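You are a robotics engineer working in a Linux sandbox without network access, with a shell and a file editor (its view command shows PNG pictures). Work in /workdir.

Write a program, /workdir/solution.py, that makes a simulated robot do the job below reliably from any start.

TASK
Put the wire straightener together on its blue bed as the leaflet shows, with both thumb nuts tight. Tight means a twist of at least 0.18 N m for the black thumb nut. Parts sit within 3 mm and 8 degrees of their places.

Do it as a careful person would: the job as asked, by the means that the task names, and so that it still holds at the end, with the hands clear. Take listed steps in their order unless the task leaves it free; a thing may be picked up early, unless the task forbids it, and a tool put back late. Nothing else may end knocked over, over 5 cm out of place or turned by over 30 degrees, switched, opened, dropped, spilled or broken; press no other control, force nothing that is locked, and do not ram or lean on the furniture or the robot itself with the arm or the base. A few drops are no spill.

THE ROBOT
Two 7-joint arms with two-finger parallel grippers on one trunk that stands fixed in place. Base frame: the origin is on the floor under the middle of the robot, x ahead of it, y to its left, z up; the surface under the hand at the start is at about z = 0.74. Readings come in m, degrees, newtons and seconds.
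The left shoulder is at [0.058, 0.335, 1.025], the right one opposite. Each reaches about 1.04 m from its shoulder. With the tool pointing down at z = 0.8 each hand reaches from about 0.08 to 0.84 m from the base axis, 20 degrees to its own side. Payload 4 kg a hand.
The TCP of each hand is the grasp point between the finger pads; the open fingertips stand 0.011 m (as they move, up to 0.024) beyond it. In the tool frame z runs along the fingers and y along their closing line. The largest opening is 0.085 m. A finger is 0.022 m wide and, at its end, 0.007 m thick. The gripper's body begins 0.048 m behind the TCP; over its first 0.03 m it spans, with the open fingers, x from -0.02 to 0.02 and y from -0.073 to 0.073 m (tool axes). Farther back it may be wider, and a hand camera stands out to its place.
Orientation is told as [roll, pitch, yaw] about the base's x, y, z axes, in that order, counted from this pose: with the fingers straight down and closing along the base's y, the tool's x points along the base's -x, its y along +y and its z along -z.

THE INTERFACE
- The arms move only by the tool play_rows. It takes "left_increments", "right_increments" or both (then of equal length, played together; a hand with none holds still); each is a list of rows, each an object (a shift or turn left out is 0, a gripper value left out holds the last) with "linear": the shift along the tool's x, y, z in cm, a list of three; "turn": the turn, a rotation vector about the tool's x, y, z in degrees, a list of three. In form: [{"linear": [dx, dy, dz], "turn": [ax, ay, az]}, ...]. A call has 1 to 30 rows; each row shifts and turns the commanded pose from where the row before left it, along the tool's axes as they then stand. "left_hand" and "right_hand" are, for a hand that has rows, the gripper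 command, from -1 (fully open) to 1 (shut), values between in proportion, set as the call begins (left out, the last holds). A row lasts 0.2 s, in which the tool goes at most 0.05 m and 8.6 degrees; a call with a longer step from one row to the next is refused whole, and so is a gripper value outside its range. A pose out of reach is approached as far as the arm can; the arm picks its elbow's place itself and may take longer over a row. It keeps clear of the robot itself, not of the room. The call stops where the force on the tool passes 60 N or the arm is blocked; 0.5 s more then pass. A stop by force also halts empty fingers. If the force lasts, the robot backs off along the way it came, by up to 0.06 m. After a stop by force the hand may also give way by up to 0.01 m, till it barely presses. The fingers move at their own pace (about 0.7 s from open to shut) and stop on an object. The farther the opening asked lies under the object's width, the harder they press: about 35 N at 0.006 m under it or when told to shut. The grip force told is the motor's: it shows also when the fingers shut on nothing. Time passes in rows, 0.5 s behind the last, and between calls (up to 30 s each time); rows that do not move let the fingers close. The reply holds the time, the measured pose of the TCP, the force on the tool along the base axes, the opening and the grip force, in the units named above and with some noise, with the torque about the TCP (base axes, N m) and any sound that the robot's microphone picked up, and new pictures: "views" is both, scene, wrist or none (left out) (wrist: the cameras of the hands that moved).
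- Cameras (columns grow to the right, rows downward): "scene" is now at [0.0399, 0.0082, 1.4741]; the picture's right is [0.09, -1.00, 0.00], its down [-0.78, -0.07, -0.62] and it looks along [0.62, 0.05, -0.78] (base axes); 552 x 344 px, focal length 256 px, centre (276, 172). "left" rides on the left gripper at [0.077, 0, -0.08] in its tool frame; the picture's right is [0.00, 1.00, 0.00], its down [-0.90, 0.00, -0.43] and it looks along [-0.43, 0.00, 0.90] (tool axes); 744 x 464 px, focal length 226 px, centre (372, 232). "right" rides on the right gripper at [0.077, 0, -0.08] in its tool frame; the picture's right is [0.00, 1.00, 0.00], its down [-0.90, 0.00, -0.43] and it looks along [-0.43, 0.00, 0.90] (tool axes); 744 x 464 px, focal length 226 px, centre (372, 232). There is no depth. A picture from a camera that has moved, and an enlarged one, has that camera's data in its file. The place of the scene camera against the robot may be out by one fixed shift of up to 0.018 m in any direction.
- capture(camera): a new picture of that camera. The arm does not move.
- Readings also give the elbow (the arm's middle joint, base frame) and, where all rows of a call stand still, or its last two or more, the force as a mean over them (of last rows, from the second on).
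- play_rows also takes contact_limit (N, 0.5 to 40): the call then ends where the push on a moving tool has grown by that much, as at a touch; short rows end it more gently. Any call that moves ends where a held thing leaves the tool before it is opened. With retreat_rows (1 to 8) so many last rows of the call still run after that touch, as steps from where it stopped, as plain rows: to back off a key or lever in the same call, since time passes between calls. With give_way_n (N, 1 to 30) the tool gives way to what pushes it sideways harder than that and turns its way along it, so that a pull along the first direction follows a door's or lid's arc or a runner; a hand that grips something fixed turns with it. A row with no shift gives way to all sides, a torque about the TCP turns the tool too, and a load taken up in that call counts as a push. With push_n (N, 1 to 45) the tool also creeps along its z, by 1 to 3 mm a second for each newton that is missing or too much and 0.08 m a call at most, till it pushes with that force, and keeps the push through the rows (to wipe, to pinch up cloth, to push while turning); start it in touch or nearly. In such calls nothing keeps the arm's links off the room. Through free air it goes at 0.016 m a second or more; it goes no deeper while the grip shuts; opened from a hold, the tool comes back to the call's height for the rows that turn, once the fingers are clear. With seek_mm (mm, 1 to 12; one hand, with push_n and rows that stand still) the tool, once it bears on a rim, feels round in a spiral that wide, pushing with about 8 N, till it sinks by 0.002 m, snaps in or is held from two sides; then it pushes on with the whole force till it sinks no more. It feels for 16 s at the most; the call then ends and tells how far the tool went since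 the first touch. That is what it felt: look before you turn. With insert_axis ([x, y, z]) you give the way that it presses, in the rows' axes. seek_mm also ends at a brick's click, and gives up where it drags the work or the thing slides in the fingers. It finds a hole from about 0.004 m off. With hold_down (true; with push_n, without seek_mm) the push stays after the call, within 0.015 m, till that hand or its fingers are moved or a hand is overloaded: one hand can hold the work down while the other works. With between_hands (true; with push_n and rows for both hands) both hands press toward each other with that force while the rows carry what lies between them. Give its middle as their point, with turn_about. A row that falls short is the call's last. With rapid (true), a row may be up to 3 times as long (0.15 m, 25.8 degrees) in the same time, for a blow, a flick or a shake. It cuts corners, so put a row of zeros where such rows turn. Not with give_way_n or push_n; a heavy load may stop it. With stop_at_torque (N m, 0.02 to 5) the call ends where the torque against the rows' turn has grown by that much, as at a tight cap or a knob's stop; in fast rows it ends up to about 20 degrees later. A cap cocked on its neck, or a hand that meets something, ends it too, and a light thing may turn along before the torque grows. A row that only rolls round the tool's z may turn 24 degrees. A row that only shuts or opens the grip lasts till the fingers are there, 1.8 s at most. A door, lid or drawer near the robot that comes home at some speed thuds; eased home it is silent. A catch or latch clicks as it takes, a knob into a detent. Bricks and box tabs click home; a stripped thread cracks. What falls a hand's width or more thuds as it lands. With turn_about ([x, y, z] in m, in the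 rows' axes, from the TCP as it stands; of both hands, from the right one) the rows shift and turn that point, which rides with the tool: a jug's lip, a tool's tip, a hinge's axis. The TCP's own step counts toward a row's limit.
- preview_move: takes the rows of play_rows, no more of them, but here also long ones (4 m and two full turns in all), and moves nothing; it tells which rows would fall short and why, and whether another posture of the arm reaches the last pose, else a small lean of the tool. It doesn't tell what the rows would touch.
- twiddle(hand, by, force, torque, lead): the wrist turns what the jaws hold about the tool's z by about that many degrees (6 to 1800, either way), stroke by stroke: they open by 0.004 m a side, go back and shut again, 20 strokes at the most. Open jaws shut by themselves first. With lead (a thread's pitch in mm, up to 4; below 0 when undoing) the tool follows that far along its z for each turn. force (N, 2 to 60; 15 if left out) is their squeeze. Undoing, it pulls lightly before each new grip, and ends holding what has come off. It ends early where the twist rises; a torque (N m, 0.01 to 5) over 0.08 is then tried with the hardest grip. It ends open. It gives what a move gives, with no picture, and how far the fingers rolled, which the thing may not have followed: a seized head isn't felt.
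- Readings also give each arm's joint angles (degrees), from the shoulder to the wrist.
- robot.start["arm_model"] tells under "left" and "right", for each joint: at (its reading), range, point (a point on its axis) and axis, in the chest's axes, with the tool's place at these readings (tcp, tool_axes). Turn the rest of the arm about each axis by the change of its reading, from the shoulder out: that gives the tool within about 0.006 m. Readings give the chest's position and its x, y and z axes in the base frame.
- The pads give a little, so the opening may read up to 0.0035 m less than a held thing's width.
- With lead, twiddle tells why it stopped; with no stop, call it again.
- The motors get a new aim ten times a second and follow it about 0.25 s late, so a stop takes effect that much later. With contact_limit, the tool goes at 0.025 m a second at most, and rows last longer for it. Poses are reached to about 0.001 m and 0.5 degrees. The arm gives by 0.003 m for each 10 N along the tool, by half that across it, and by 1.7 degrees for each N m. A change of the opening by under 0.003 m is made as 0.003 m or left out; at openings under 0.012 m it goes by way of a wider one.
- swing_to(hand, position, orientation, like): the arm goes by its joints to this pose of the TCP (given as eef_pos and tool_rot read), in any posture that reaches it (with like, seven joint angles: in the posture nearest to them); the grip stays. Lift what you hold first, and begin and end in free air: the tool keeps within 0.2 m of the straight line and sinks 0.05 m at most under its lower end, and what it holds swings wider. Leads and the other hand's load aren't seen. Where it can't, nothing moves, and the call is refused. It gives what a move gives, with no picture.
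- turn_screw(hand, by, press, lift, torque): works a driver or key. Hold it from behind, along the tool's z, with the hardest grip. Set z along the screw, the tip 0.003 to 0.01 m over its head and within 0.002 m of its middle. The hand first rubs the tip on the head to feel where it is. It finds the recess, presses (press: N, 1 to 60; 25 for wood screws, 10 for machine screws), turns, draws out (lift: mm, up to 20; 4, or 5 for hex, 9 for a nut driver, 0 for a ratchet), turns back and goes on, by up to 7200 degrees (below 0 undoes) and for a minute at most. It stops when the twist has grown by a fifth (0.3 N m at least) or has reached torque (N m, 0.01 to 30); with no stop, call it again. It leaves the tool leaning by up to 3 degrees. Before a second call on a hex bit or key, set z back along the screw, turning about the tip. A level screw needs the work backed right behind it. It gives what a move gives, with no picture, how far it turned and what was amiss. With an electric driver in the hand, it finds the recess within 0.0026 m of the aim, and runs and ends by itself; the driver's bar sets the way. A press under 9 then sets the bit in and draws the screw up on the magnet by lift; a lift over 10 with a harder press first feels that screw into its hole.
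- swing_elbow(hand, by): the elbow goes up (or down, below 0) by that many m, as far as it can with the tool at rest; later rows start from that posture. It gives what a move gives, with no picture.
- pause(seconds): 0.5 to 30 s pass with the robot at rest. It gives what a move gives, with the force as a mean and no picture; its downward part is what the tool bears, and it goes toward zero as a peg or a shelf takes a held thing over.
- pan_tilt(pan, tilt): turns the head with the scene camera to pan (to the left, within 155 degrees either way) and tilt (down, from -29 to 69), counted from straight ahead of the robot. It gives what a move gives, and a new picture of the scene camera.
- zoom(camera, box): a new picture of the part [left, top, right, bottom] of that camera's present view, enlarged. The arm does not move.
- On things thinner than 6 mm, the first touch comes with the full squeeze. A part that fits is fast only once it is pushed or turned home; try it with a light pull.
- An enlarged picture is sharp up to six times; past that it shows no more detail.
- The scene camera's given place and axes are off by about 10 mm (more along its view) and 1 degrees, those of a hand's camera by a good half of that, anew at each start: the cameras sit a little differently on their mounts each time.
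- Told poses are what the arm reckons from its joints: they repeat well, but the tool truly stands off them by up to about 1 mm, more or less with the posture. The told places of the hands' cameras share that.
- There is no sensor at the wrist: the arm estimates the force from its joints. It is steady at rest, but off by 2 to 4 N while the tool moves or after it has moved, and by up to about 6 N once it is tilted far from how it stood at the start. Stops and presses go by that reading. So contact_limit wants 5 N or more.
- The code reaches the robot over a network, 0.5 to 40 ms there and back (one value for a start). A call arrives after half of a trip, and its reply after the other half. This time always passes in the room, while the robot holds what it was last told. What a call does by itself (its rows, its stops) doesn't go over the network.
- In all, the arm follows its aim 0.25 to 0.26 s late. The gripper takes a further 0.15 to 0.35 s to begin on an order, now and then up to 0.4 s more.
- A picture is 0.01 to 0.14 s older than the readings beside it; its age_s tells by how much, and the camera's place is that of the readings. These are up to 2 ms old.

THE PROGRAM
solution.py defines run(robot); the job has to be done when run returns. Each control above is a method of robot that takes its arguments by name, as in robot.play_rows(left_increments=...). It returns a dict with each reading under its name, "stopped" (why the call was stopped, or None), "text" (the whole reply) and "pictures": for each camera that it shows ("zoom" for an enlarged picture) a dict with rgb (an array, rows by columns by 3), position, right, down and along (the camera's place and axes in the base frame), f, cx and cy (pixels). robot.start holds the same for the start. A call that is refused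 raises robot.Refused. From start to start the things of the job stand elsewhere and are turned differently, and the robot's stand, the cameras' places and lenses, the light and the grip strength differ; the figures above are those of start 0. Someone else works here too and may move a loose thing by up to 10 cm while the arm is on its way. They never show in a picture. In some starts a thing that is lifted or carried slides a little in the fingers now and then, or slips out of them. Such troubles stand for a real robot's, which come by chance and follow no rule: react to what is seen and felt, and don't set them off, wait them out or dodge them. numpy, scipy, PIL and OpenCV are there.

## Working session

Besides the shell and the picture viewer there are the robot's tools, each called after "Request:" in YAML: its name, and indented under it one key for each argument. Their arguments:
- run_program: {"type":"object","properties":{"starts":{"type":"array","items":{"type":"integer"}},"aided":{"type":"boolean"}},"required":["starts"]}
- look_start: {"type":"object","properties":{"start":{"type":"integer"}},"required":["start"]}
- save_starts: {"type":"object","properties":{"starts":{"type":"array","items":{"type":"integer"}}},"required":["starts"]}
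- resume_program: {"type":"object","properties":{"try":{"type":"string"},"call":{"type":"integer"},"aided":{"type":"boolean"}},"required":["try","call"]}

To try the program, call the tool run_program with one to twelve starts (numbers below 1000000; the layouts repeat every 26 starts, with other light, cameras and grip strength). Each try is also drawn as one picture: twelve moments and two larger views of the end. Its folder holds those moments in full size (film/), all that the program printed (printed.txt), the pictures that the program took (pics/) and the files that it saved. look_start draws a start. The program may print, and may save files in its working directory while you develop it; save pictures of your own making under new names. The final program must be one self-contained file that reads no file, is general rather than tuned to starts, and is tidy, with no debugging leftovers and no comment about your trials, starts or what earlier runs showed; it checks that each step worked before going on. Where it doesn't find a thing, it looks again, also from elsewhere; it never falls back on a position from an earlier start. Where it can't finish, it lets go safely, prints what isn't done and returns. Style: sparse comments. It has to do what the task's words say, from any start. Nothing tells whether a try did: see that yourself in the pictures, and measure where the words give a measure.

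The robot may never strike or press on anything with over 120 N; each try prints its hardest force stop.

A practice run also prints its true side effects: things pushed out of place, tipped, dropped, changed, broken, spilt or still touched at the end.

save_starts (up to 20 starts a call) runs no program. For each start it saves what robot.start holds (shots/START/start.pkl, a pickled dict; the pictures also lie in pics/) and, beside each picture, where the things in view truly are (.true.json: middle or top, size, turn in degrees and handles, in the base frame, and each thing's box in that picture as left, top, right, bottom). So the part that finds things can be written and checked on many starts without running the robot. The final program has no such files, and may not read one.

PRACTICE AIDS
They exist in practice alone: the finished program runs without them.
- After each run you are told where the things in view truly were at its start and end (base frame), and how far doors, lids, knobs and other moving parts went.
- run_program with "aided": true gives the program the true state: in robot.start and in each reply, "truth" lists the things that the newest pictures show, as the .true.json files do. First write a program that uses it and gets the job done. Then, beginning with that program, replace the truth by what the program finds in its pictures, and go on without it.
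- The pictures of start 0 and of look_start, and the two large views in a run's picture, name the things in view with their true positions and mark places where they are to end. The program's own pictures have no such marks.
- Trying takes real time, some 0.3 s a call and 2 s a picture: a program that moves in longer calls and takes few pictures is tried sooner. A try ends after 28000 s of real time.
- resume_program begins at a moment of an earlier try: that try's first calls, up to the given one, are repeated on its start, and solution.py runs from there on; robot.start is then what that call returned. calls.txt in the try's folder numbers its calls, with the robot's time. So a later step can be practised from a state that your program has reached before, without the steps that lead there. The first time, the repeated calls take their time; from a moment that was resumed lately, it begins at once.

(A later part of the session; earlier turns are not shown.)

```bash
cd /workdir && cat src/c_vision.py src/d_terrain.py
```

```text
# ---------------------------------------------------------------- pictures

def leading(scored, count):
    return sorted(scored, key=lambda entry: -entry[0])[:count]


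def best_of(scored):
    return max(scored, key=lambda entry: entry[0], default=(0.0, None))


def disc(radius):
    radius = max(int(round(radius)), 1)
    return cv2.getStructuringElement(cv2.MORPH_ELLIPSE if radius < 16 else cv2.MORPH_RECT, (2 * radius + 1,) * 2)


def widened(mask, radius):
    return cv2.dilate(mask.astype(np.uint8), disc(radius)) > 0


def opened(mask, radius):
    return cv2.morphologyEx(mask.astype(np.uint8), cv2.MORPH_OPEN, disc(radius)) > 0


def filled(mask):
    """A mask without its holes, but for those that make up a good part of the picture."""
    _, labels, stats, _ = cv2.connectedComponentsWithStats((~mask).astype(np.uint8), connectivity=4)
    return mask | (stats[:, cv2.CC_STAT_AREA] < 0.01 * mask.size)[labels]


class Shot:
    """A picture of a hand camera, with the place that it was taken from."""

    def __init__(self, picture, arm):
        u, _, v = np.linalg.svd(np.stack([picture[k] for k in ("right", "down", "along")], 1))
        self.arm, self.told = arm, pose(picture["position"], u @ v)
        self.f, self.principal = picture["f"], np.array([picture["cx"], picture["cy"]]) - 0.5
        self.rgb = np.asarray(picture["rgb"])
        self.size = np.array(self.rgb.shape[1::-1])
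        self.tone = cv2.GaussianBlur(np.log(self.rgb.astype(np.float32) + 16), (0, 0), 0.8)
        self.tool = self.told @ inv(arm.bracket)
        self.gripper = Thing("gripper", self.tool, gripper_shape(arm.opening))
        self.gripper.shape.boxes = self.gripper.shape.boxes[:-4]
        self.gripper.shape.pieces = self.gripper.shape.pieces[:-4]

    @property
    def camera(self):
        return self.told @ self.arm.mount

    @property
    def tint(self):
        """Warmth (red over blue), greenness and brightness; the first two hardly change in shadow."""
        red, green, blue = np.moveaxis(cv2.GaussianBlur(self.tone, (0, 0), 0.7), 2, 0)
        return np.dstack([red - blue, green - (red + blue) / 2, (red + green + blue) / 3])

    @property
    def eye(self):
        return self.camera[:3, 3]

    def project(self, points, camera=None):
        q = apply(inv(self.camera if camera is None else camera), points)
        return q[..., :2] / np.maximum(q[..., 2:], 1e-3) * self.f + self.principal

    def on_level(self, pixels, z):
        flat = (np.asarray(pixels, float) - self.principal) / self.f
        rays = np.concatenate([flat, np.ones_like(flat[..., :1])], -1) @ self.camera[:3, :3].T
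        return self.eye + rays * (z - self.eye[2]) / np.minimum(rays[..., 2:], -1e-3)

    def pixel_size(self, point):
        return max(apply(inv(self.camera), point)[2], 0.01) / self.f

    def ground_pixel(self, level):
        return self.pixel_size(self.on_level(self.size / 2, level))

    def frames(self, points, border=4):
        uv = self.project(points)
        return ((uv > border) & (uv < self.size - 1 - border)).all(-1)

    def silhouette(self, things):
        mask = np.zeros(self.size[::-1], np.uint8)
        for thing in things:
            for piece in thing.shape.pieces:
                uv = np.clip(self.project(apply(thing.at, piece)), -2e4, 2e4)
                cv2.fillConvexPoly(mask, cv2.convexHull(np.round(uv).astype(np.int32)), 1)
        return mask

    def outline(self, thing, others=()):
        """The thing's edge points (in its own frame) that are in sight, with their pixels and normals."""
        eye = apply(inv(thing.at), self.eye)
        local, tangents = thing.shape.edges(eye)
        points = apply(thing.at, local)
        seen = self.frames(points)
        seen[seen] = thing.shape.shows(local[seen], tangents[seen], eye)
        for other in (self.gripper, *others):
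            if other is not thing:
                seen[seen] = ~other.hides(points[seen], self.eye)
        uv = self.project(points[seen])
        along = unit(self.project(apply(thing.at, local[seen] + 1e-4 * tangents[seen])) - uv)
        return local[seen], uv, along[:, ::-1] * (1, -1)

    def edges_near(self, uv, normals, reach):
        """For each pixel the offset along its normal to the likeliest edge, and how distinct that is (0 to 1)."""
        steps = np.arange(-int(reach) - 3, int(reach) + 4)
        profile = 0
        for aside in range(-2, 3):
            grid = (uv + aside * normals[:, ::-1] * (1, -1))[:, None] + steps[:, None] * normals[:, None]
            profile = profile + cv2.remap(self.tone, grid.astype(np.float32), None, cv2.INTER_LINEAR,
                                          borderMode=cv2.BORDER_REPLICATE) / 5
        slope = np.linalg.norm(profile[:, 2:] - profile[:, :-2], axis=2) / 2
        before, here, after = slope[:, :-2], slope[:, 1:-1], slope[:, 2:]
        peak = (here >= before) & (here > after)
        merit = peak * here / (here + 0.04) * np.exp(-(steps[2:-2] / reach) ** 2)
        best = np.arange(len(uv)), merit.argmax(1)
        fine = 0.5 * (before - after)[best] / np.minimum((before - 2 * here + after)[best], -1e-6)
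        strength = (here * peak)[best] ** 2
        return steps[2:-2][best[1]] + fine * peak[best], strength / (strength + 0.025 ** 2)


def matches(thing, shot, others, reach):
    local, uv, normals = shot.outline(thing, others)
    if not len(local):
        return local, uv, normals, np.zeros(0), 1.0
    pixels = np.clip(reach / shot.pixel_size(thing.centre), 2, 30)
    offsets, weights = shot.edges_near(uv, normals, pixels)
    return local, uv + offsets[:, None] * normals, normals, weights, 0.3 * pixels


def edge_scores(thing, shot, others):
    local, targets, normals, weights, _ = matches(thing, shot, others, 0.5 * MM)
    miss = ((shot.project(apply(thing.at, local)) - targets) * normals).sum(1)
    return local, weights * np.exp(-(miss / max(0.45 * MM / shot.pixel_size(thing.centre), 1.3)) ** 2)


def agreement(thing, shots, others=()):
    """The share of the thing's edges in sight that the pictures show where they should be."""
    scores = np.concatenate([edge_scores(thing, shot, others)[1] for shot in shots])
    return scores.sum() / (len(scores) + 3)


def refine(thing, shots, slack, others=(), reaches=(2, 1.2, 0.7, 0.4), axes=np.eye(3)):
    """Pulls a thing's pose onto the edges in the pictures.

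    slack holds how far it may be from its present pose: three shifts (mm) and three turns (degrees) on the axes.
    """
    start, first = thing.centre, thing.at[:3, :3]
    frame = np.kron(np.eye(2), axes)
    stiffness = frame @ np.diag((np.array(slack) * np.repeat([MM, DEG], 3)) ** -2.0) @ frame.T
    for reach in reaches:
        found = [matches(thing, shot, others, reach * MM) for shot in shots]
        for _ in range(3):
            normal = stiffness.copy()
            gradient = stiffness @ np.r_[thing.centre - start, rotvec(thing.at[:3, :3] @ first.T)]
            for shot, (local, targets, normals, weights, spread) in zip(shots, found):
                points, camera = apply(thing.at, local), shot.camera
                q = apply(inv(camera), points)
                miss = ((shot.project(points) - targets) * normals).sum(1)
                pull = np.c_[normals, -(normals * q[:, :2]).sum(1) / q[:, 2]] * shot.f / q[:, 2:] @ camera[:3, :3].T
                rows = np.c_[pull, np.cross(points - thing.centre, pull)]
                trust = 0.25 * weights / (spread ** 2 + miss ** 2)
                normal += rows.T @ (trust[:, None] * rows)
                gradient += rows.T @ (trust * miss)
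            step = -np.linalg.solve(normal, gradient)
            thing.at = shifted(about(thing.at, thing.centre, rot(step[3:])), step[:3])
    return agreement(thing, shots, others)


class EdgeMap:
    """A coarse map of a picture's edges by direction, to try many poses of a thing quickly."""

    def __init__(self, shot, near, grain, search):
        self.shot = shot
        self.scale = min(1.0, shot.pixel_size(near) / grain)
        self.search = int(np.ceil(search / shot.pixel_size(near) * self.scale))
        small = cv2.resize(shot.tone, None, fx=self.scale, fy=self.scale, interpolation=cv2.INTER_AREA)
        gx, gy = cv2.Sobel(small, -1, 1, 0) / 8, cv2.Sobel(small, -1, 0, 1) / 8
        whole = (gx ** 2 + gy ** 2).sum(2) + 1e-9
        maps = []
        for a in np.arange(8) * np.pi / 8:
            power = ((gx * np.cos(a) + gy * np.sin(a)) ** 2).sum(2)
            maps.append(cv2.GaussianBlur((power / whole) ** 3 * power / (power + 0.05 ** 2), (0, 0), 0.7))
        self.maps = np.pad(np.array(maps, np.float32), ((0, 0), *[(self.search + 1,) * 2] * 2))

    def votes(self, thing, others=()):
        """How well a thing's edges fit, for each shift in the picture."""
        _, uv, normals = self.shot.outline(thing, others)
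        bins = np.round(np.arctan2(normals[:, 1], normals[:, 0]) * 8 / np.pi).astype(int) % 8
        corner = np.round((uv + 0.5) * self.scale + 0.5).astype(int)
        side = 2 * self.search + 1
        windows = np.lib.stride_tricks.sliding_window_view(self.maps, (side, side), (1, 2))
        return windows[bins, corner[:, 1], corner[:, 0]].sum(0) / (len(uv) + 3)

    def index(self, start, places):
        """Where in the votes a shift from start to each of the places is found."""
        shifts = np.round((self.shot.project(places) - self.shot.project(start)) * self.scale).astype(int)
        return np.clip(shifts + self.search, 0, 2 * self.search) @ (1, 2 * self.search + 1)

    def slide(self, thing, others=()):
        """Shifts a thing on its level to where its edges fit best, and tells how well."""
        votes, centre = self.votes(thing, others), thing.centre
        row, column = np.unravel_index(votes.argmax(), votes.shape)
        pixel = self.shot.project(centre) + (np.array([column, row]) - self.search) / self.scale
        thing.at = shifted(thing.at, self.shot.on_level(pixel, centre[2]) - centre)
        return votes.max()


def calibrate(arm, sightings, bed, rise=20):
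    """Finds how the camera sits on the hand, and where the bed is, from shots with their matches on the bed.

    rise is how far the bed's height may be out (mm).
    """
    slack = np.r_[[8 * MM] * 3, [0.8 * DEG] * 3, [20 * MM] * 2, rise * MM, [5 * DEG] * 3,
                  ([0.25 * MM] * 3 + [0.04 * DEG] * 3) * len(sightings)]

    def unpack(x):
        v = (x * slack).reshape(-1, 6)
        return pose(v[0, :3], rot(v[0, 3:])), nudged(bed, v[1]), v[2:]

    def misses(x, robust):
        mount, at, errors = unpack(x)
        out = [x, at[:2, 2] / (0.15 * DEG)]
        for error, (shot, (local, targets, normals, weights, spread)) in zip(errors, sightings):
            seen = shot.project(apply(at, local), nudged(shot.told @ mount, error))
            miss = ((seen - targets) * normals).sum(1) / spread
            out.append(0.5 * weights * (np.sign(miss) * np.sqrt(np.log1p(miss ** 2)) if robust else miss))
        return np.concatenate(out)

    x = np.zeros(len(slack))
    for robust in (False, True):
        x = least_squares(misses, x, args=(robust,), max_nfev=15).x
    arm.mount, bed, _ = unpack(x)
    return bed


def lock_bed(shot, guess):
    """Fits the bed to one picture from a rough pose; gives how well it agrees, and the bed."""
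    centre = guess[:3, 3]
    edges, tries = EdgeMap(shot, centre, 1.6 * MM, 30 * MM), []
    for turn, closer in itertools.product((-2, 0, 2), np.linspace(-0.09, 0.09, 9)):
        bed = Thing("bed", shifted(about(guess, centre, rot(EZ * turn * DEG)), (shot.eye - centre) * closer))
        edges.slide(bed)
        tries.append((edges.slide(bed), bed))
    reaches = (4, 3, 2, 1.5, 1, 0.7, 0.4)
    return best_of((refine(bed, [shot], (9, 9, 9, 2, 2, 2), (), reaches), bed) for _, bed in leading(tries, 3))


def sight_bed(shot, level):
    """Looks for the bed in the largest blue patch."""
    blue = opened(shot.tint[..., 0] < -0.15, 1).astype(np.uint8)
    contours, _ = cv2.findContours(blue, cv2.RETR_EXTERNAL, cv2.CHAIN_APPROX_NONE)
    contour = max(contours, key=cv2.contourArea, default=None)
    if contour is None or cv2.contourArea(contour) < 3000:
        return 0.0, None
    centre, size, turn = cv2.minAreaRect(shot.on_level(contour[:, 0], level)[:, :2].astype(np.float32))
    yaws = (turn + 90 * (size[0] > size[1]) + np.array([0, 180])) * DEG
    return best_of(lock_bed(shot, pose((*centre, level), rot(EZ * yaw))) for yaw in yaws)


# ---------------------------------------------------------------- terrain

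MAP_CORNER, MAP_SIZE = np.array([0.0, -0.9]), np.array([1250, 1800])


def cells(points):
    return np.clip((points[..., :2] - MAP_CORNER) / MM + 0.5, 0, MAP_SIZE - 1).astype(np.int32)


class Terrain:
    """How high everything stands, in cells of a millimetre."""

    def __init__(self, ground, things=()):
        layer = np.zeros_like(ground)
        pieces = [apply(thing.at, piece) for thing in things for piece in thing.shape.pieces]
        for corners in sorted(pieces, key=lambda c: c[:, 2].max()):
            cv2.fillConvexPoly(layer, cv2.convexHull(cells(corners)[:, ::-1].copy()), corners[:, 2].max())
        self.layers = {0: np.maximum(layer, ground)}

    def height(self, points, margin=0):
        if margin not in self.layers:
            self.layers[margin] = (cv2.dilate if margin > 0 else cv2.erode)(self.layers[0], disc(abs(margin)))
        index = cells(points)
        return self.layers[margin][index[..., 0], index[..., 1]]

    def sunk(self, poses, points, margin=0):
        """For each pose, how far the points that it carries lie under the terrain, widened by a margin (mm)."""
        depths = [np.zeros(0)]
        for first in range(0, len(poses), 500):
            some = poses[first:first + 500]
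            world = points @ some[:, :3, :3].transpose(0, 2, 1) + some[:, None, :3, 3]
            depths.append((self.height(world, margin) - world[..., 2]).max(1))
        return np.concatenate(depths)


def map_grid(level, step):
    x, y = np.meshgrid(*(MAP_CORNER[k] + np.arange(0, MAP_SIZE[k], step) * MM for k in (0, 1)), indexing="ij")
    return np.dstack([x, y, np.full_like(x, level)])


def depth_in(mask):
    return cv2.distanceTransform(mask.astype(np.uint8), cv2.DIST_L2, 5)


def cloth_in(tint, pixel):
    """The pixels of the green cloth, with its stripes and folds."""
    green = opened((tint[..., 1] > 0.17) & (tint[..., 0] < 0) & (tint[..., 2] < 0.35), MM / pixel)
    _, labels, stats, _ = cv2.connectedComponentsWithStats((~opened(~green, 14 * MM / pixel)).astype(np.uint8))
    large = (labels > 0) & (stats[:, cv2.CC_STAT_AREA] * (pixel / MM) ** 2 > 500)[labels]
    return filled(widened(large, 2.7 * MM / pixel))


def map_ground(shots, board):
    """The table's heights. Large patches that are neither wood nor cloth, such as the leaflet, rise as steep mounds."""
    table = board.hull[:, 2].min()
    grid = map_grid(table, 2)
    beside = (np.abs(apply(inv(board.at), grid)[..., :2]) - BOARD_SIZE[:2] * MM / 2).max(2)
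    views, odd, pale = np.zeros((3, *beside.shape))
    for shot in shots:
        uv = shot.project(grid).astype(np.float32)
        clear = ~widened(shot.silhouette([shot.gripper]), 8) & ~widened(shot.silhouette([board]), 1)
        seen = (cv2.remap(clear.astype(np.uint8), uv, None, cv2.INTER_NEAREST) > 0) & (beside < 0.3)
        tint = cv2.remap(shot.tint, uv, None, cv2.INTER_LINEAR)
        if (seen & (beside < 0.05)).sum() > 300:
            tint -= np.median(tint[seen & (beside < 0.05)], 0)
            weight = seen / ((grid - shot.eye) ** 2).sum(2) ** 2
            views += weight
            cloth = cloth_in(tint + (-0.14, 0.07, 0), 2 * MM) & (tint[..., 2] < -0.3)
            odd += weight * ~widened(cloth, 2) * (((tint[..., :2] / (0.13, 0.09)) ** 2).sum(2) > 1)
            pale += weight * ((tint[..., 0] < -0.13) & (tint[..., 2] > -0.3))
    patches = opened(filled(~opened(odd <= 0.5 * views, 1)), 9)
    heights = np.minimum(depth_in(patches) * 4 * MM, 0.05)
    card = np.zeros(beside.shape, np.uint8)
    _, labels = cv2.connectedComponents(opened(patches, 20).astype(np.uint8))
    for label in range(1, labels.max() + 1):
        if (pale > 0.5 * views)[labels == label].mean() > 0.3:
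            cv2.fillConvexPoly(card, cv2.convexHull(cv2.findNonZero((labels == label).astype(np.uint8))), 1)
    heights = np.maximum(heights, np.minimum(depth_in(card) * 5 * MM, 0.3))
    return cv2.resize(heights, tuple(MAP_SIZE[::-1])) + np.float32(table)
```

```bash
cd /workdir && cat src/f_find.py src/g_plan.py
```

```text
# ---------------------------------------------------------------- finding the parts

TABLE = 0.74
TALLEST_PART = 0.03
WITHIN_REACH = (0.46, 0)
COUNTS = {"block": 2, "bar": 1, "spacer": 3, "roller": 5, "guide": 2, "plate": 1, "nut": 2}
HUES = {"block": "grey", "bar": "red", "spacer": "brass", "roller": "grey", "guide": "grey", "plate": "yellow",
        "nut": "grey", "pins": "grey", "support": "brass"}
# The directions that can point up when a part lies flat.
UPS = {"block": (EZ, EX, -EX, EY, -EY), "bar": (EZ, EX, EY), "guide": (EZ, -EZ, EX, EY), "plate": (EZ,),
       "spacer": (EZ, EX), "roller": (EZ, EX), "nut": (EZ, -EZ, EX)}
FINE = (2.5, 1.5, 1, 0.7, 0.4)
TWINS = {"block": (EZ, 5), "guide": (EY, 15), "nut": (EY, 9.8)}


@functools.lru_cache(6)
def colours(shot, board, bed):
    """The pixels that differ from the table, board or bed behind them, their tints against the board's, the cloth."""
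    free, on_board, on_top, on_bed = (shot.silhouette([thing]) > 0
                                      for thing in (shot.gripper, board, Thing("top", board.at), bed))
    free, pixel, tint = ~free, shot.ground_pixel(board.at[2, 3]), shot.tint
    foreign, wood = free & ~(widened(on_bed, 2) & widened(~on_bed, 2)), np.array([0.45, 0, 4.7])
    warm, dull = tint[..., 0], free & (tint[..., 1] < 0.28)
    table = warm[dull & ~on_board]
    coldest_table = np.percentile(table, 85) - 0.15 if table.size else 0
    for region, bare, tolerance, usual in (
            (on_bed, warm < 0, (0.33, 0.12), (-0.85, 0, 0)),
            (on_board & ~on_top, dull, (0.16, 0.09), None),
            (~on_board, warm > coldest_table, (0.09, 0.06), (-0.14, 0.05, 0.42)),
            (on_top & ~on_bed, dull, (0.13, 0.07), (0, 0, 0))):
        bare = bare & dull & region
        if bare.sum() < 50:
            continue
        middle = np.median(tint[bare][::5], 0)
        if usual and bare.mean() > 0.15 or region is on_bed:
            wood = middle - usual
        small = cv2.resize((tint - middle) * bare[..., None], tuple(shot.size // 6), interpolation=cv2.INTER_AREA)
        drift = cv2.medianBlur(np.clip(small * 100 + 128, 0, 255).astype(np.uint8), min(int(0.01 / pixel), 60) * 2 + 1)
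        off = tint - middle - (cv2.resize(drift, tuple(shot.size)) - np.float32(128)) / 100
        odd = ((off[..., :2] / tolerance) ** 2).sum(2) + (off[..., 2] / np.where(off[..., 2] > 0, 0.45, 0.9)) ** 2 > 1
        foreign &= odd | ~widened(region, 2 * MM / pixel)
    tint -= np.float32(wood)
    cloth = cloth_in(tint, pixel) & ~on_board
    return foreign & ~cloth, tint, cloth


def hues(tint):
    warm, green, _ = np.moveaxis(tint, -1, 0)
    return {"red": green < -0.2, "grey": (warm < -0.08) & (np.abs(green) < 0.2),
            "brass": (warm > 0.15) & (green > 0.08) & (green <= 0.32), "yellow": (warm > 0.15) & (green > 0.32)}


def looks_like(kind, tint):
    hue, bright = hues(tint), tint[..., 2]
    golden = hue["brass"] | hue["yellow"]
    return {"bar": hue["red"], "spacer": golden, "plate": golden, "guide": hue["grey"] & (bright > 0.1),
            "nut": hue["grey"] & (bright < 0.25) | golden}.get(kind, hue["grey"])


@functools.cache
def orientations(kind, tumbled):
    """Distinct rotations of a part: flat on any of its faces, or else at any slant."""
    gap = 3 * MM / SHAPES[kind].radius
    if tumbled:
        pool, gap = Rotation.random(9000, random_state=1).as_matrix(), max(1.3 * gap, 14 * DEG)
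    else:
        pool = np.array([rot(EZ * yaw * DEG) @ align(up, EZ) for up in UPS[kind] for yaw in range(360)])
    return distinct(kind, pool, gap)


def distinct(kind, pool, gap):
    kept = []
    while len(pool):
        kept.append(pool[0])
        same = (pool[0] @ symmetries(kind)[:, :3, :3]).reshape(-1, 9)
        pool = pool[(pool.reshape(-1, 9) @ same.T).max(1) < 1 + 2 * np.cos(gap)]
    return kept


def placings(shots, kind, spot, tumbled):
    """A part in each of its rotations, at the place near a spot where it fits the pictures best, with how well."""
    grain, span = (2.2 if kind == "plate" else 0.9) * MM, 19 if len(shots) > 1 else 13
    steps = np.arange(-span, span + 1) * grain
    places = spot + np.stack(np.meshgrid(steps, steps, steps if len(shots) > 1 else 0), -1).reshape(-1, 3)
    maps = [EdgeMap(shot, spot, grain, 1.3 * span * grain) for shot in shots]
    indices = [edges.index(spot, places) for edges in maps]
    for rotation in orientations(kind, tumbled):
        thing = Thing(kind, pose(spot - rotation @ SHAPES[kind].middle, rotation), tumbled=tumbled)
        votes = sum(edges.votes(thing).take(index) for edges, index in zip(maps, indices))
        thing.at = shifted(thing.at, places[votes.argmax()] - spot)
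        yield votes.max(), thing


def twin(thing):
    """The part the other way round, where little but its pin, hole or boss tells the two apart."""
    axis, pivot = TWINS[thing.kind]
    other = copy.copy(thing)
    other.at = thing.at @ about(pose(), EZ * pivot * MM, rot(axis * np.pi))
    return other


def telling_score(thing, rival, shots, others):
    """How well the pictures show those edges of a thing that its rival lacks."""
    scores = [np.zeros(0)]
    for shot in shots:
        local, score = edge_scores(thing, shot, others)
        apart = shot.project(apply(thing.at, local))[:, None] - shot.outline(rival, others)[1]
        scores.append(score[np.linalg.norm(apart, axis=2).min(1, initial=1e3) * shot.pixel_size(thing.centre) > MM])
    scores = np.concatenate(scores)
    return scores.sum() / (len(scores) + 4)


def evidence(thing, shots, others):
    """How much the pictures speak for a part being this way round (-1 to 1)."""
    if thing.kind not in TWINS:
        return 1.0
    return telling_score(thing, twin(thing), shots, others) - telling_score(twin(thing), thing, shots, others)


def weigh_twin(thing, shots, others):
    """Adds to the evidence for which way round a part is, and turns it round if that says so."""
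    thing.certainty += evidence(thing, shots, others)
    if thing.kind in TWINS and thing.certainty + 0.025 * (thing.at[2, 2] - twin(thing).at[2, 2]) < 0:
        thing.at, thing.certainty = twin(thing).at, -thing.certainty


def levelled(thing):
    """Spins a round part's frame so that its y axis is level."""
    if thing.kind in ROUND and abs(thing.at[2, 2]) < 0.999:
        thing.at = thing.at @ pose(rotation=rot(EZ * np.arctan2(thing.at[2, 1], thing.at[2, 0])))
    return thing


def rests_along(thing, shot, footing):
    """The places on the line of sight where a thing would rest on something."""
    shifts = np.arange(-30, 30, 0.25) * MM
    poses = np.array([shifted(thing.at, shift * unit(thing.centre - shot.eye)) for shift in shifts])
    depths = footing.sunk(poses, thing.shape.points, -2)
    level = np.flatnonzero((depths[:-1] <= 0) & (depths[1:] > 0) & (np.diff(depths) < MM))
    return poses[level if len(level) else [np.abs(depths).argmin()]]


class Bench:
    """All that is known of the table and the things on it."""

    def __init__(self):
        self.ground = np.full(MAP_SIZE, TABLE + 0.09, np.float32)
        self.cloth = np.zeros(MAP_SIZE, np.float32)  # how far each cell lies within the cloth's outline (mm)
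        self.bed = self.board = None
        self.loose, self.supports, self.seats = [], [], {}

    @property
    def fitted(self):
        return list(self.seats.values())

    @property
    def things(self):
        return [thing for thing in (self.board, self.bed, *self.supports, *self.loose, *self.fitted) if thing]

    def missing(self, kind):
        return COUNTS[kind] - sum(thing.kind == kind for thing in self.things)

    def lacking(self):
        return [kind for kind in COUNTS if self.missing(kind) > 0]

    def suspects(self):
        """The missing kinds of part, and those that could be mistaken for them."""
        return [kind for kind in COUNTS if any(HUES[kind] == HUES[other] for other in self.lacking())]

    def admit(self, thing):
        self.loose.append(thing)
        if thing.kind == "plate" and not self.supports:
            self.supports = [Thing("support", thing.at @ pose((0, y, 0))) for y in (-0.055, 0.055)]

    def terrain(self, without=None, brush=0):
        """brush is how far the fingers may reach into the cloth's edge (mm)."""
        folds = self.ground.min() + (self.cloth > brush) * np.minimum(15 + self.cloth, 40) * np.float32(MM)
        return Terrain(np.maximum(self.ground, folds), [thing for thing in self.things if thing is not without])

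    def skyline(self):
        """The terrain to travel over, which allows for a part standing anywhere and for a missing one on the bed."""
        floor = self.board.at[2, 3] + TALLEST_PART if self.board else 0
        heap = [Thing("heap", shifted(self.bed.at, 0.055 * EZ))] if self.bed and self.lacking() else []
        return Terrain(np.maximum(self.ground, np.float32(floor)), self.things + heap)

    def footing(self):
        """What a loose part can lie on."""
        plates = [thing for thing in self.loose if thing.kind == "plate"]
        table = np.full_like(self.ground, self.board.hull[:, 2].min())
        return Terrain(table, [self.board, self.bed, *self.supports, *self.fitted, *plates])

    def map_cloth(self, shot):
        """Takes the cloth's outline from a picture that shows it from above."""
        grid = map_grid(self.ground.min() + 0.015, 1)
        uv = shot.project(grid).astype(np.float32)
        cloth = cv2.remap(self.colours(shot)[2].astype(np.uint8), uv, None, cv2.INTER_NEAREST)
        self.cloth = depth_in(widened(cloth, 2) & (angle(grid - shot.eye, -EZ) < 25 * DEG))

    def covered(self, thing):
        return self.cloth[tuple(cells(thing.hull).T)].max() > 7

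    def over_bed(self, point, margin=0.005):
        return (np.abs(apply(inv(self.bed.at), point)[:2]) < BED_SIZE[:2] * MM / 2 + margin).all()

    def astray(self, spot):
        return self.board.shape.distance(apply(inv(self.board.at), [spot]))[0]

    def colours(self, shot):
        return colours(shot, self.board, self.bed)

    def unexplained(self, shot):
        """The pixels that no known thing accounts for. On a known thing, those in the hue of a missing part."""
        left, tint, _ = self.colours(shot)
        hue, known = hues(tint), [Thing("pins", self.bed.at), *self.supports, *self.loose, *self.fitted]
        wanted = {HUES[kind] for kind in self.lacking()}
        for own in hue:
            covered = shot.silhouette(thing for thing in known if HUES[thing.kind] == own)
            covered = widened(covered, 2.5 * MM / shot.ground_pixel(self.board.at[2, 3]))
            left = left & (~covered | np.any([hue[other] for other in wanted - {own}], 0))
        return left

    def promising(self, shot):
        """The unexplained pixels that have the colour of a missing part."""
        return self.unexplained(shot) & np.any([looks_like(kind, self.colours(shot)[1]) for kind in self.lacking()], 0)

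    def spots(self, shot):
        """The middles and radii of the patches that nothing accounts for, the likeliest parts first."""
        level, table = self.board.at[2, 3], self.ground.min()
        pixel, footing = shot.ground_pixel(level), self.footing()
        behind = shot.on_level(np.dstack(np.indices(shot.size[::-1])[::-1]), table)
        mound = (Terrain(self.ground).height(behind) > table + MM) & (shot.silhouette([self.board]) == 0)
        mask = opened(self.unexplained(shot) & ~mound, 2.5 * MM / pixel)
        _, labels, stats, middles = cv2.connectedComponentsWithStats(mask.astype(np.uint8))
        fitting, found = np.bincount(labels[self.promising(shot)], minlength=len(stats)), []
        for (_, _, width, height, area), middle, count in zip(stats[1:], middles[1:], fitting[1:]):
            if count < 0.25 * area:
                continue
            line = np.linspace(shot.on_level(middle, level + 0.07), shot.on_level(middle, table), 60)
            spot = line[np.argmax(line[:, 2] < footing.height(line, -7) + 8 * MM)]
            astray = self.astray(spot)
            area, radius = area * (pixel / MM) ** 2, max(width, height) * pixel / 2
            if area > 50 and radius < 0.13 and astray < 0.25:
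                found.append((min(area / 250, 1) - max(astray, 0.03) / 0.1, spot, radius))
        return [entry[1:] for entry in leading(found, 20)]

    def clashes(self, thing):
        """Whether a pose would put a part inside something else."""
        points = apply(thing.at, thing.shape.points)
        return any(other.shape.distance(apply(inv(other.at), points)).min() < -3 * MM
                   or other.kind == thing.kind and np.linalg.norm(other.centre - thing.centre) < 5 * MM
                   for other in self.things)

    def merit(self, thing, shots):
        """How well a pose explains the pictures: edges in place, the right colour within, and none of it around."""
        shares, scores = [], []
        for shot in shots:
            pixel, (foreign, tint, cloth) = shot.pixel_size(thing.centre), self.colours(shot)
            right, novel = looks_like(thing.kind, tint) & foreign, self.unexplained(shot)
            body, shown = shot.silhouette([thing]) > 0, (shot.silhouette([shot.gripper]) == 0) & ~cloth
            rim = widened(body, 5 * MM / pixel) & ~widened(body, 1.5 * MM / pixel)
            inside, fresh, outside, bare = (mask[area].sum() / (area.sum() + 1) for mask, area in (
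                (right, body & shown), (right & novel, body & shown), (right & novel, rim & shown), (~cloth, body)))
            framed = shot.frames(apply(thing.at, thing.shape.points)).mean()
            in_view = np.clip(2 * framed - 0.5, 0, 1) * min(2 * bare, 1)
            shares.append(in_view * np.sqrt(inside) * min(0.6 + 2 * fresh, 1) * (1 - outside))
            local, score = edge_scores(thing, shot, self.things)
            columns, rows = shot.project(apply(thing.at, local)).astype(int).T
            scores.extend(score[~cloth[rows, columns]])
        pinless = thing.kind == "block" and thing.certainty < 0.2
        return sum(scores) / (len(scores) + 3) * np.mean(shares) * (0.6 if pinless else 1)

    def ranged(self, spot, shots):
        """Moves a spot along the first picture's line of sight to where the others show it too."""
        shifts = np.arange(-40, 41, 2) * MM
        line, hits = spot + np.outer(shifts, unit(spot - shots[0].eye)), -2 * np.abs(shifts)
        for shot in shots[1:]:
            side = int(0.025 / shot.pixel_size(spot)) | 1
            dense = cv2.blur(cv2.blur(np.float32(self.promising(shot)), (side, side)), (side, side))
            hits += cv2.remap(dense, np.float32([shot.project(line)]), None, cv2.INTER_LINEAR)[0]
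        return line[hits.argmax()]

    def fits(self, kind, shots, spot, tumbled):
        """The best poses of a kind of small part near a spot."""
        footing, others, tilt = self.footing(), self.things, 12 if tumbled else 0.1
        for _, rough in leading(placings(shots, kind, spot, tumbled), 24 if tumbled else 6):
< truncated lines 288-289 >
...], footing):
                thing = Thing(kind, at, tumbled=tumbled)
                yield refine(thing, shots, (4, 4, 4 if tumbled else 0.1, tilt, tilt, 8), others, FINE), thing

    def plate_fits(self, kind, shots, spot, tumbled):
        """The best poses of the plate, which is first drawn to the outline of its colour."""
        stencils, tilt = [copy.copy(shot) for shot in shots], 12 if tumbled else 0.1
        for stencil, shot in zip(stencils, shots):
            yellow = np.float32(looks_like(kind, self.colours(shot)[1]))
            stencil.tone = cv2.GaussianBlur(np.dstack([yellow] * 3), (0, 0), 1)
        for _, thing in leading(placings(stencils[:1], kind, spot, False), 6):
            refine(thing, stencils, (30, 30, 30, tilt, tilt, 12), (), (25, 18, 12, 8, 5, 3, 2))
            thing.tumbled = tumbled
            yield refine(thing, shots, (4, 4, 4, tilt, tilt, 8), self.things, FINE), thing

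    def recognise(self, shots, spot, kinds, tumbled=False):
        """The part that best explains a spot in the pictures, with its merit."""
        first, rated = shots[0], []
        close = first.silhouette([Thing("roller", pose(spot - SHAPES["roller"].middle))]) > 0
        tints = self.colours(first)[1][close & self.unexplained(first)]
        for kind in kinds:
            if looks_like(kind, tints).sum() > 0.25 * len(tints) + 20:
                found = (self.plate_fits if kind == "plate" else self.fits)(kind, shots, spot, tumbled)
                for thing in [thing for _, thing in leading(found, 30) if not self.clashes(thing)][:6]:
                    weigh_twin(thing, shots, self.things)
                    rated.append((self.merit(thing, shots) - 0.1 * (self.missing(kind) <= 0), levelled(thing)))
        return best_of(rated)

    def refit(self, thing, shot):
        """Corrects a loose part's pose from a close picture; tells whether the part is there."""
        self.loose.remove(thing)
        EdgeMap(shot, thing.centre, 0.7 * MM, 6 * MM).slide(thing, self.things)
        slack = (2, 2, 1.5, 4, 4, 4) if thing.tumbled else (3, 3, 2 if thing.kind == "plate" else 0.1, 0.1, 0.1, 6)
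        refine(thing, [shot], slack, self.things)
        weigh_twin(thing, [shot], self.things)
        log("refit", thing.kind, round(self.merit(thing, [shot]), 2), round(thing.certainty, 2), round(agreement(thing, [shot], self.things), 2))
        if self.merit(thing, [shot]) > 0.33 or agreement(thing, [shot], self.things) > 0.65:
            self.loose.append(levelled(thing))
        return thing in self.loose

    def forget_absent(self, shot):
        foreign, hidden = self.colours(shot)[0], widened(shot.silhouette([shot.gripper]), 5)
        for thing in list(self.loose):
            body = shot.silhouette([thing]) > 0
            in_view = shot.frames(thing.hull).all() and angle(thing.centre - shot.eye, -EZ) < 45 * DEG
            if in_view and not hidden[body].any() and foreign[body].mean() < 0.2:
                self.loose.remove(thing)

    def accounts_for(self, spot):
        return any(thing.shape.distance(apply(inv(thing.at), [spot]))[0] < 5 * MM for thing in self.loose + self.fitted)

    def free_spots(self, kind):
        """Level places with room round them, in front of the bed where both hands reach."""
        heights, spots = self.terrain().layers[0][::4, ::4], []
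        step = cv2.morphologyEx(heights, cv2.MORPH_GRADIENT, disc(1)) > MM
        space = depth_in(~step) * 4 * MM - SHAPES[kind].radius
        grid = map_grid(0, 4) + heights[..., None] * EZ
        score = np.minimum(space, 0.05) / 0.02 - (np.linalg.norm(grid[..., :2] - WITHIN_REACH, axis=2) / 0.12) ** 2
        score[(space < 0.015) | (heights > self.board.at[2, 3] + MM) | (grid[..., 0] < 0.34)] = -np.inf
        for _ in range(3):
            spots.append(grid.reshape(-1, 3)[score.argmax()])
            score[np.linalg.norm(grid - spots[-1], axis=2) < 0.12] = -np.inf
        return spots


# ---------------------------------------------------------------- grips

# The ways to grip each part: the axis that the fingers close along, the width, and the box that their pads touch.
FACES = {
    "block": [(1, 20, (-18, 0, 0), (18, 0, 10)), (0, 36, (0, -10, 0), (0, 10, 10))],
    "bar": [(0, 7, (0, -40, 0), (0, 40, 26)), (1, 80, (-3.5, 0, 0), (3.5, 0, 26)),
            (2, 26, (-3.5, -40, 13), (3.5, 40, 13))],
    "spacer": [(1, 16, (0, 0, 0.6), (0, 0, 9.4)), (2, 10, (-6, -6, 5), (6, 6, 5))],
    "roller": [(1, 32, (0, 0, 0.6), (0, 0, 13.4)), (2, 14, (-12, -12, 7), (12, 12, 7))],
    "guide": [(0, 20, (0, -6, 0), (0, 6, 30)), (1, 12, (-10, 0, 0), (10, 0, 30)), (2, 30, (-10, -6, 15), (10, 6, 15))],
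    "plate": [(0, 56, (0, -94, 0), (0, 94, 6))],
    "nut": [(1, 26, (0, 0, 4.2), (0, 0, 15.4)), (2, 16, (-6, -6, 8), (6, 6, 8))],
}
# The directions that may point up when a part is set down to be taken anew.
RESTS = {"block": (EZ, EX, -EX, EY, -EY), "bar": (EZ, EX), "guide": (EZ, -EZ, EX, EY), "plate": (EZ,),
         "spacer": (EZ, EX), "roller": (EZ, EX), "nut": (EZ, -EZ, EX)}
# From ample to tight: the gap at each open finger and the room beside it (mm), and the cost.
ROOMS = [(6, 3, 0), (3.5, 2, 0.8), (2.3, 1, 2.5), (1.7, 0, 8)]
# How far above its seat a part may be let go, to slide down its pin (mm).
RELEASES = {"spacer": (0, 10), "roller": (0, 5)}
REGRIP_COST, HOPELESS = 6, 70

Hold = collections.namedtuple("Hold", "arm tool width gap")
Move = collections.namedtuple("Move", "cost pick put at final")


def stances(kind, axis):
    """The tool's axes and sideways offsets (mm) for grips that close along one of a part's axes."""
    closing, ahead = np.eye(3)[axis], EX if axis == 2 else -EZ
    pitches = np.add.outer((-90, 0, 90, 180), (0, 10, 20, 30, 39, 51, 60, 70, 80)).ravel()
    pitches = [0] if kind in ROUND and axis == 2 else pitches[pitches < 90] if kind in FLIPPABLE else pitches
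    sideways = (0, -18, 18, -34, 34, -54, 54) if kind == "plate" else (0, -3.7, 3.7, -6, 6, -9, 9)
    for sign, pitch, aside in itertools.product((1, -1) if kind == "block" else (1,), pitches, sideways):
        z = rot(closing * pitch * DEG) @ ahead
        skews = (0, -4, 4, -7, 7) if kind == "plate" else (0,) if kind in ROUND or aside else (0, -7, 7)
        for skew in skews if abs(pitch) <= 30 else (0,):
            axes = rot(np.cross(closing, ahead) * skew * DEG) @ np.c_[np.cross(sign * closing, z), sign * closing, z]
            yield axes, aside, abs(skew) / 3.5 + 0.2 * (aside != 0)


def grips_on(kind, axis, width, low, high):
    """Each grip on a pair of faces, rated by the pad that covers less of its face."""
    middle = np.add(low, high) / 2
    steps = [np.linspace(a, b, int(min((b - a) / 0.4, 40)) + 1) for a, b in zip(low, high)]
    patch = np.array(list(itertools.product(*steps)))
    faces = [patch - middle + side * width / 2 * np.eye(3)[axis] for side in (-1, 1)]
    for (axes, aside, cost), depth in itertools.product(stances(kind, axis), (*range(-4, 6), 6, 8, 10)):
        on_pads = [face @ axes - (aside, 0, depth) for face in faces]
        held = min((p[(np.abs(p[:, 0]) < 10.3) & (p[:, 2] < -0.5)] for p in on_pads), key=len)[:, ::2]
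        spread = np.ptp(held, axis=0) if len(held) else np.zeros(2)
        if np.linalg.norm(spread) >= 2.3 and (spread[1] >= 2 or axis == 2 or kind in ROUND):
            along, deep = held.mean(0)
            cost += (5 / np.linalg.norm(spread)) ** 3 + (2 / (0.5 - deep)) ** 2 + ((along + aside) / 22) ** 2
            yield pose((middle + axes @ (aside, 0, depth - finger_tip(width))) * MM, axes), width, cost


@functools.cache
def grips(kind):
    """Tool poses in a part's frame, with the widths between the fingers and how poorly they hold."""
    points, found = SHAPES[kind].points[::3], []
    for face in FACES[kind]:
        body = gripper_shape(face[1])
        body.boxes = body.boxes[4:]
        found += [grip for grip in grips_on(kind, *face) if body.distance(apply(inv(grip[0]), points)).min() > 3 * MM]
    return tuple(np.array(column) for column in zip(*found))


def approach(tools):
    """The way in: as near straight down as the pads allow."""
    closing = tools[..., :3, 1]
    return unit(closing * closing[..., 2:] - EZ)


def room_for(tools, width, terrain, under=0.9):
    """For each tool pose the widest gap to which the terrain lets the fingers open (mm), and how cramped they are."""
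    gaps, costs = np.zeros(len(tools)), np.full(len(tools), np.inf)
    backed = tools.copy()
    backed[:, :3, 3] -= 0.012 * approach(tools)
    shut = gripper_skin(width)[0]
    for gap, beside, cost in ROOMS:
        fingers, body = gripper_skin(round(width + 2 * gap))
        left = np.flatnonzero((gaps == 0) & (width + 2 * gap < FULL_OPENING))
        clear = np.full(len(tools), np.inf)
        for poses, points, margin, extra in ((tools, shut[shut[:, 2] == shut[:, 2].max()][::5], beside, 0),
                                             (tools, np.vstack([fingers, shut]), beside, 0),
                                             (backed, fingers, beside, 0), (tools, body, 2 * beside + 3, 4)):
            clear[left] = np.minimum(clear[left], -terrain.sunk(poses[left], points, margin) / MM - extra)
            left = left[clear[left] > under]
        gaps[left], costs[left] = gap, cost + np.maximum(2.2 - clear[left], 0) ** 2
    return gaps, costs


class Holds:
    """What each grip on a part at a pose costs each arm, over all the part's symmetries.

    facing is the side on which the camera had best be.
    """

    def __init__(self, arms, kind, at, terrain, steepest, extra=0, facing=(0, 0, 0)):
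        table, self.widths, _ = grips(kind)
        self.arms, self.tools = arms, (at @ symmetries(kind))[:, None] @ table
        lean, slant = angle(self.tools[..., :3, 2], -EZ), np.abs(self.tools[..., 2, 1])
        fair = (lean < steepest * DEG) & (slant < max(slant.min() + 0.14, 0.2)) & (slant < 0.65)
        costs = np.full((len(arms), *fair.shape), np.inf)
        costs[:, fair] = [arm.strain(self.tools[fair]) + arm.wariness(self.tools[fair]) for arm in arms]
        self.gaps = np.zeros(fair.shape)
        for width in set(self.widths):
            some = np.isfinite(costs).any(0) & (self.widths == width)
            self.gaps[some], cramped = room_for(self.tools[some], width, terrain)
            costs[:, some] += cramped
        costs += extra + 1.5 * (lean / (steepest * DEG)) ** 2 + 0.2 * np.minimum(lean / (10 * DEG), 1)
        costs -= 3 * self.tools[..., :3, 0] @ facing
        self.costs, self.best = costs.min(1), costs.argmin(1)

    def hold(self, arm, grip):
        index = self.best[arm, grip], grip
        return Hold(self.arms[arm], self.tools[index], self.widths[grip], self.gaps[index])


def resting(kind, rotation, spot):
    shape = SHAPES[kind]
    return pose(spot - (rotation @ shape.middle) * (1, 1, 0) - EZ * (shape.hull @ rotation[2]).min(), rotation)


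def lying(kind, ups, spot):
    """The poses in which a part can lie at a spot, with one of the directions pointing up."""
    return [resting(kind, rot(EZ * yaw * DEG) @ align(up, EZ), spot) for up in ups for yaw in range(0, 360, 30)]


def stopovers(arms, kind, spot, terrain):
    rotations = distinct(kind, np.array(lying(kind, RESTS[kind], spot))[:, :3, :3], 10 * DEG)
    return [Holds(arms, kind, resting(kind, rotation, spot), terrain, 62) for rotation in rotations]


def plan(arms, thing, seat, terrain, spots):
    """The first move of the cheapest way to bring a part to its seat, if need be by way of a free spot."""
    kind = thing.kind
    poor, pick = grips(kind)[2], Holds(arms, kind, thing.at, terrain, 62)
    finals = [Holds(arms, kind, shifted(seat, EZ * height * MM), terrain, 32, 3 * (height > 0))
              for height in RELEASES.get(kind, (0,))]
    targets, onward = finals, np.array([put.costs for put in finals])
    for spot in spots:
        if (pick.costs + poor + onward).min() < REGRIP_COST + 1:
            break
        stops = stopovers(arms, kind, spot, terrain)
        targets, onward = finals + stops, onward[:len(finals)]
        for _ in range(3):
            rest = [stop.costs + REGRIP_COST + (stop.costs + poor + onward.min(0)).min() for stop in stops]
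            onward = np.concatenate([onward[:len(finals)], rest])
        if np.isfinite(pick.costs + onward).any():
            break
    total = pick.costs + poor + onward
    target, arm, grip = np.unravel_index(total.argmin(), total.shape)
    pick, put = pick.hold(arm, grip), targets[target].hold(arm, grip)
    return Move(total.min(), pick, put, put.tool @ inv(pick.tool) @ thing.at, target < len(finals))


def strokes(thing, terrain, way, attitude):
    """Level strokes of the shut fingers, with their costs: some shove a part, and one drags it by its top."""
    fingers, across = np.vstack(gripper_skin(0)), np.cross(EZ, way)
    tip = attitude @ EZ * finger_tip(0) * MM
    points = apply(thing.at, thing.shape.points) - thing.centre

    def level_path(start, length):
        return np.array([pose(start - tip + way * along, attitude) for along in np.linspace(0, length, 5)])

    for aside in (0, -0.3, 0.3):
        met = points[np.abs(points @ across - aside * thing.shape.radius) < 0.011]
        lever = -(met @ way).min(initial=0)
        path = level_path(thing.centre + across * aside * thing.shape.radius - way * (lever + 0.016), 0.028)
        path[:, 2, 3] += terrain.sunk(path, fingers, 1).max() + 1.5 * MM
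        bite = (thing.centre[2] + met[:, 2].max(initial=-1) - apply(path[0], fingers)[:, 2].min()) / MM
        if bite > 1.5:
            yield 4 / bite + 3 * abs(aside) + lever / 0.02, path
    path = level_path(thing.centre, 0.025)
    path[:, 2, 3] += Terrain(np.zeros(MAP_SIZE, np.float32), [thing]).sunk(path[:1], fingers)[0] - 3 * MM
    if terrain.sunk(path, fingers, 1).max() < 0:
        yield 3, path


def crowding(thing, shift, terrain):
    """How much of a part would be close to something, were it shifted."""
    ahead = apply(thing.at, thing.shape.points) + shift
    return np.mean(terrain.height(ahead, 12) > ahead[:, 2].min() + 4 * MM)


def pushes(arms, thing, terrain):
    """The strokes that bring a part toward open ground and within reach, each with its cost and arm."""
    for heading in range(0, 360, 30):
        way = rot(EZ * heading * DEG) @ EX
        ahead = apply(thing.at, thing.shape.points) + 0.02 * way
        if (terrain.height(ahead) - ahead[:, 2]).max() > 4 * MM:
            continue
        crowded = crowding(thing, 0.02 * way, terrain)
        outward = way[:2] @ unit(thing.centre[:2] - WITHIN_REACH)
        for spin, lean in itertools.product(range(0, 360, 90), (0, 15, 30)):
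            attitude = aimed(rot(EY * -lean * DEG) @ -EZ, (heading + spin) * DEG)
            for cost, path in strokes(thing, terrain, way, attitude):
                cost += 15 * crowded + 0.5 * outward + lean / 30
                yield from ((cost + (arm.strain(path) + arm.wariness(path)).max(), arm, path) for arm in arms)
```

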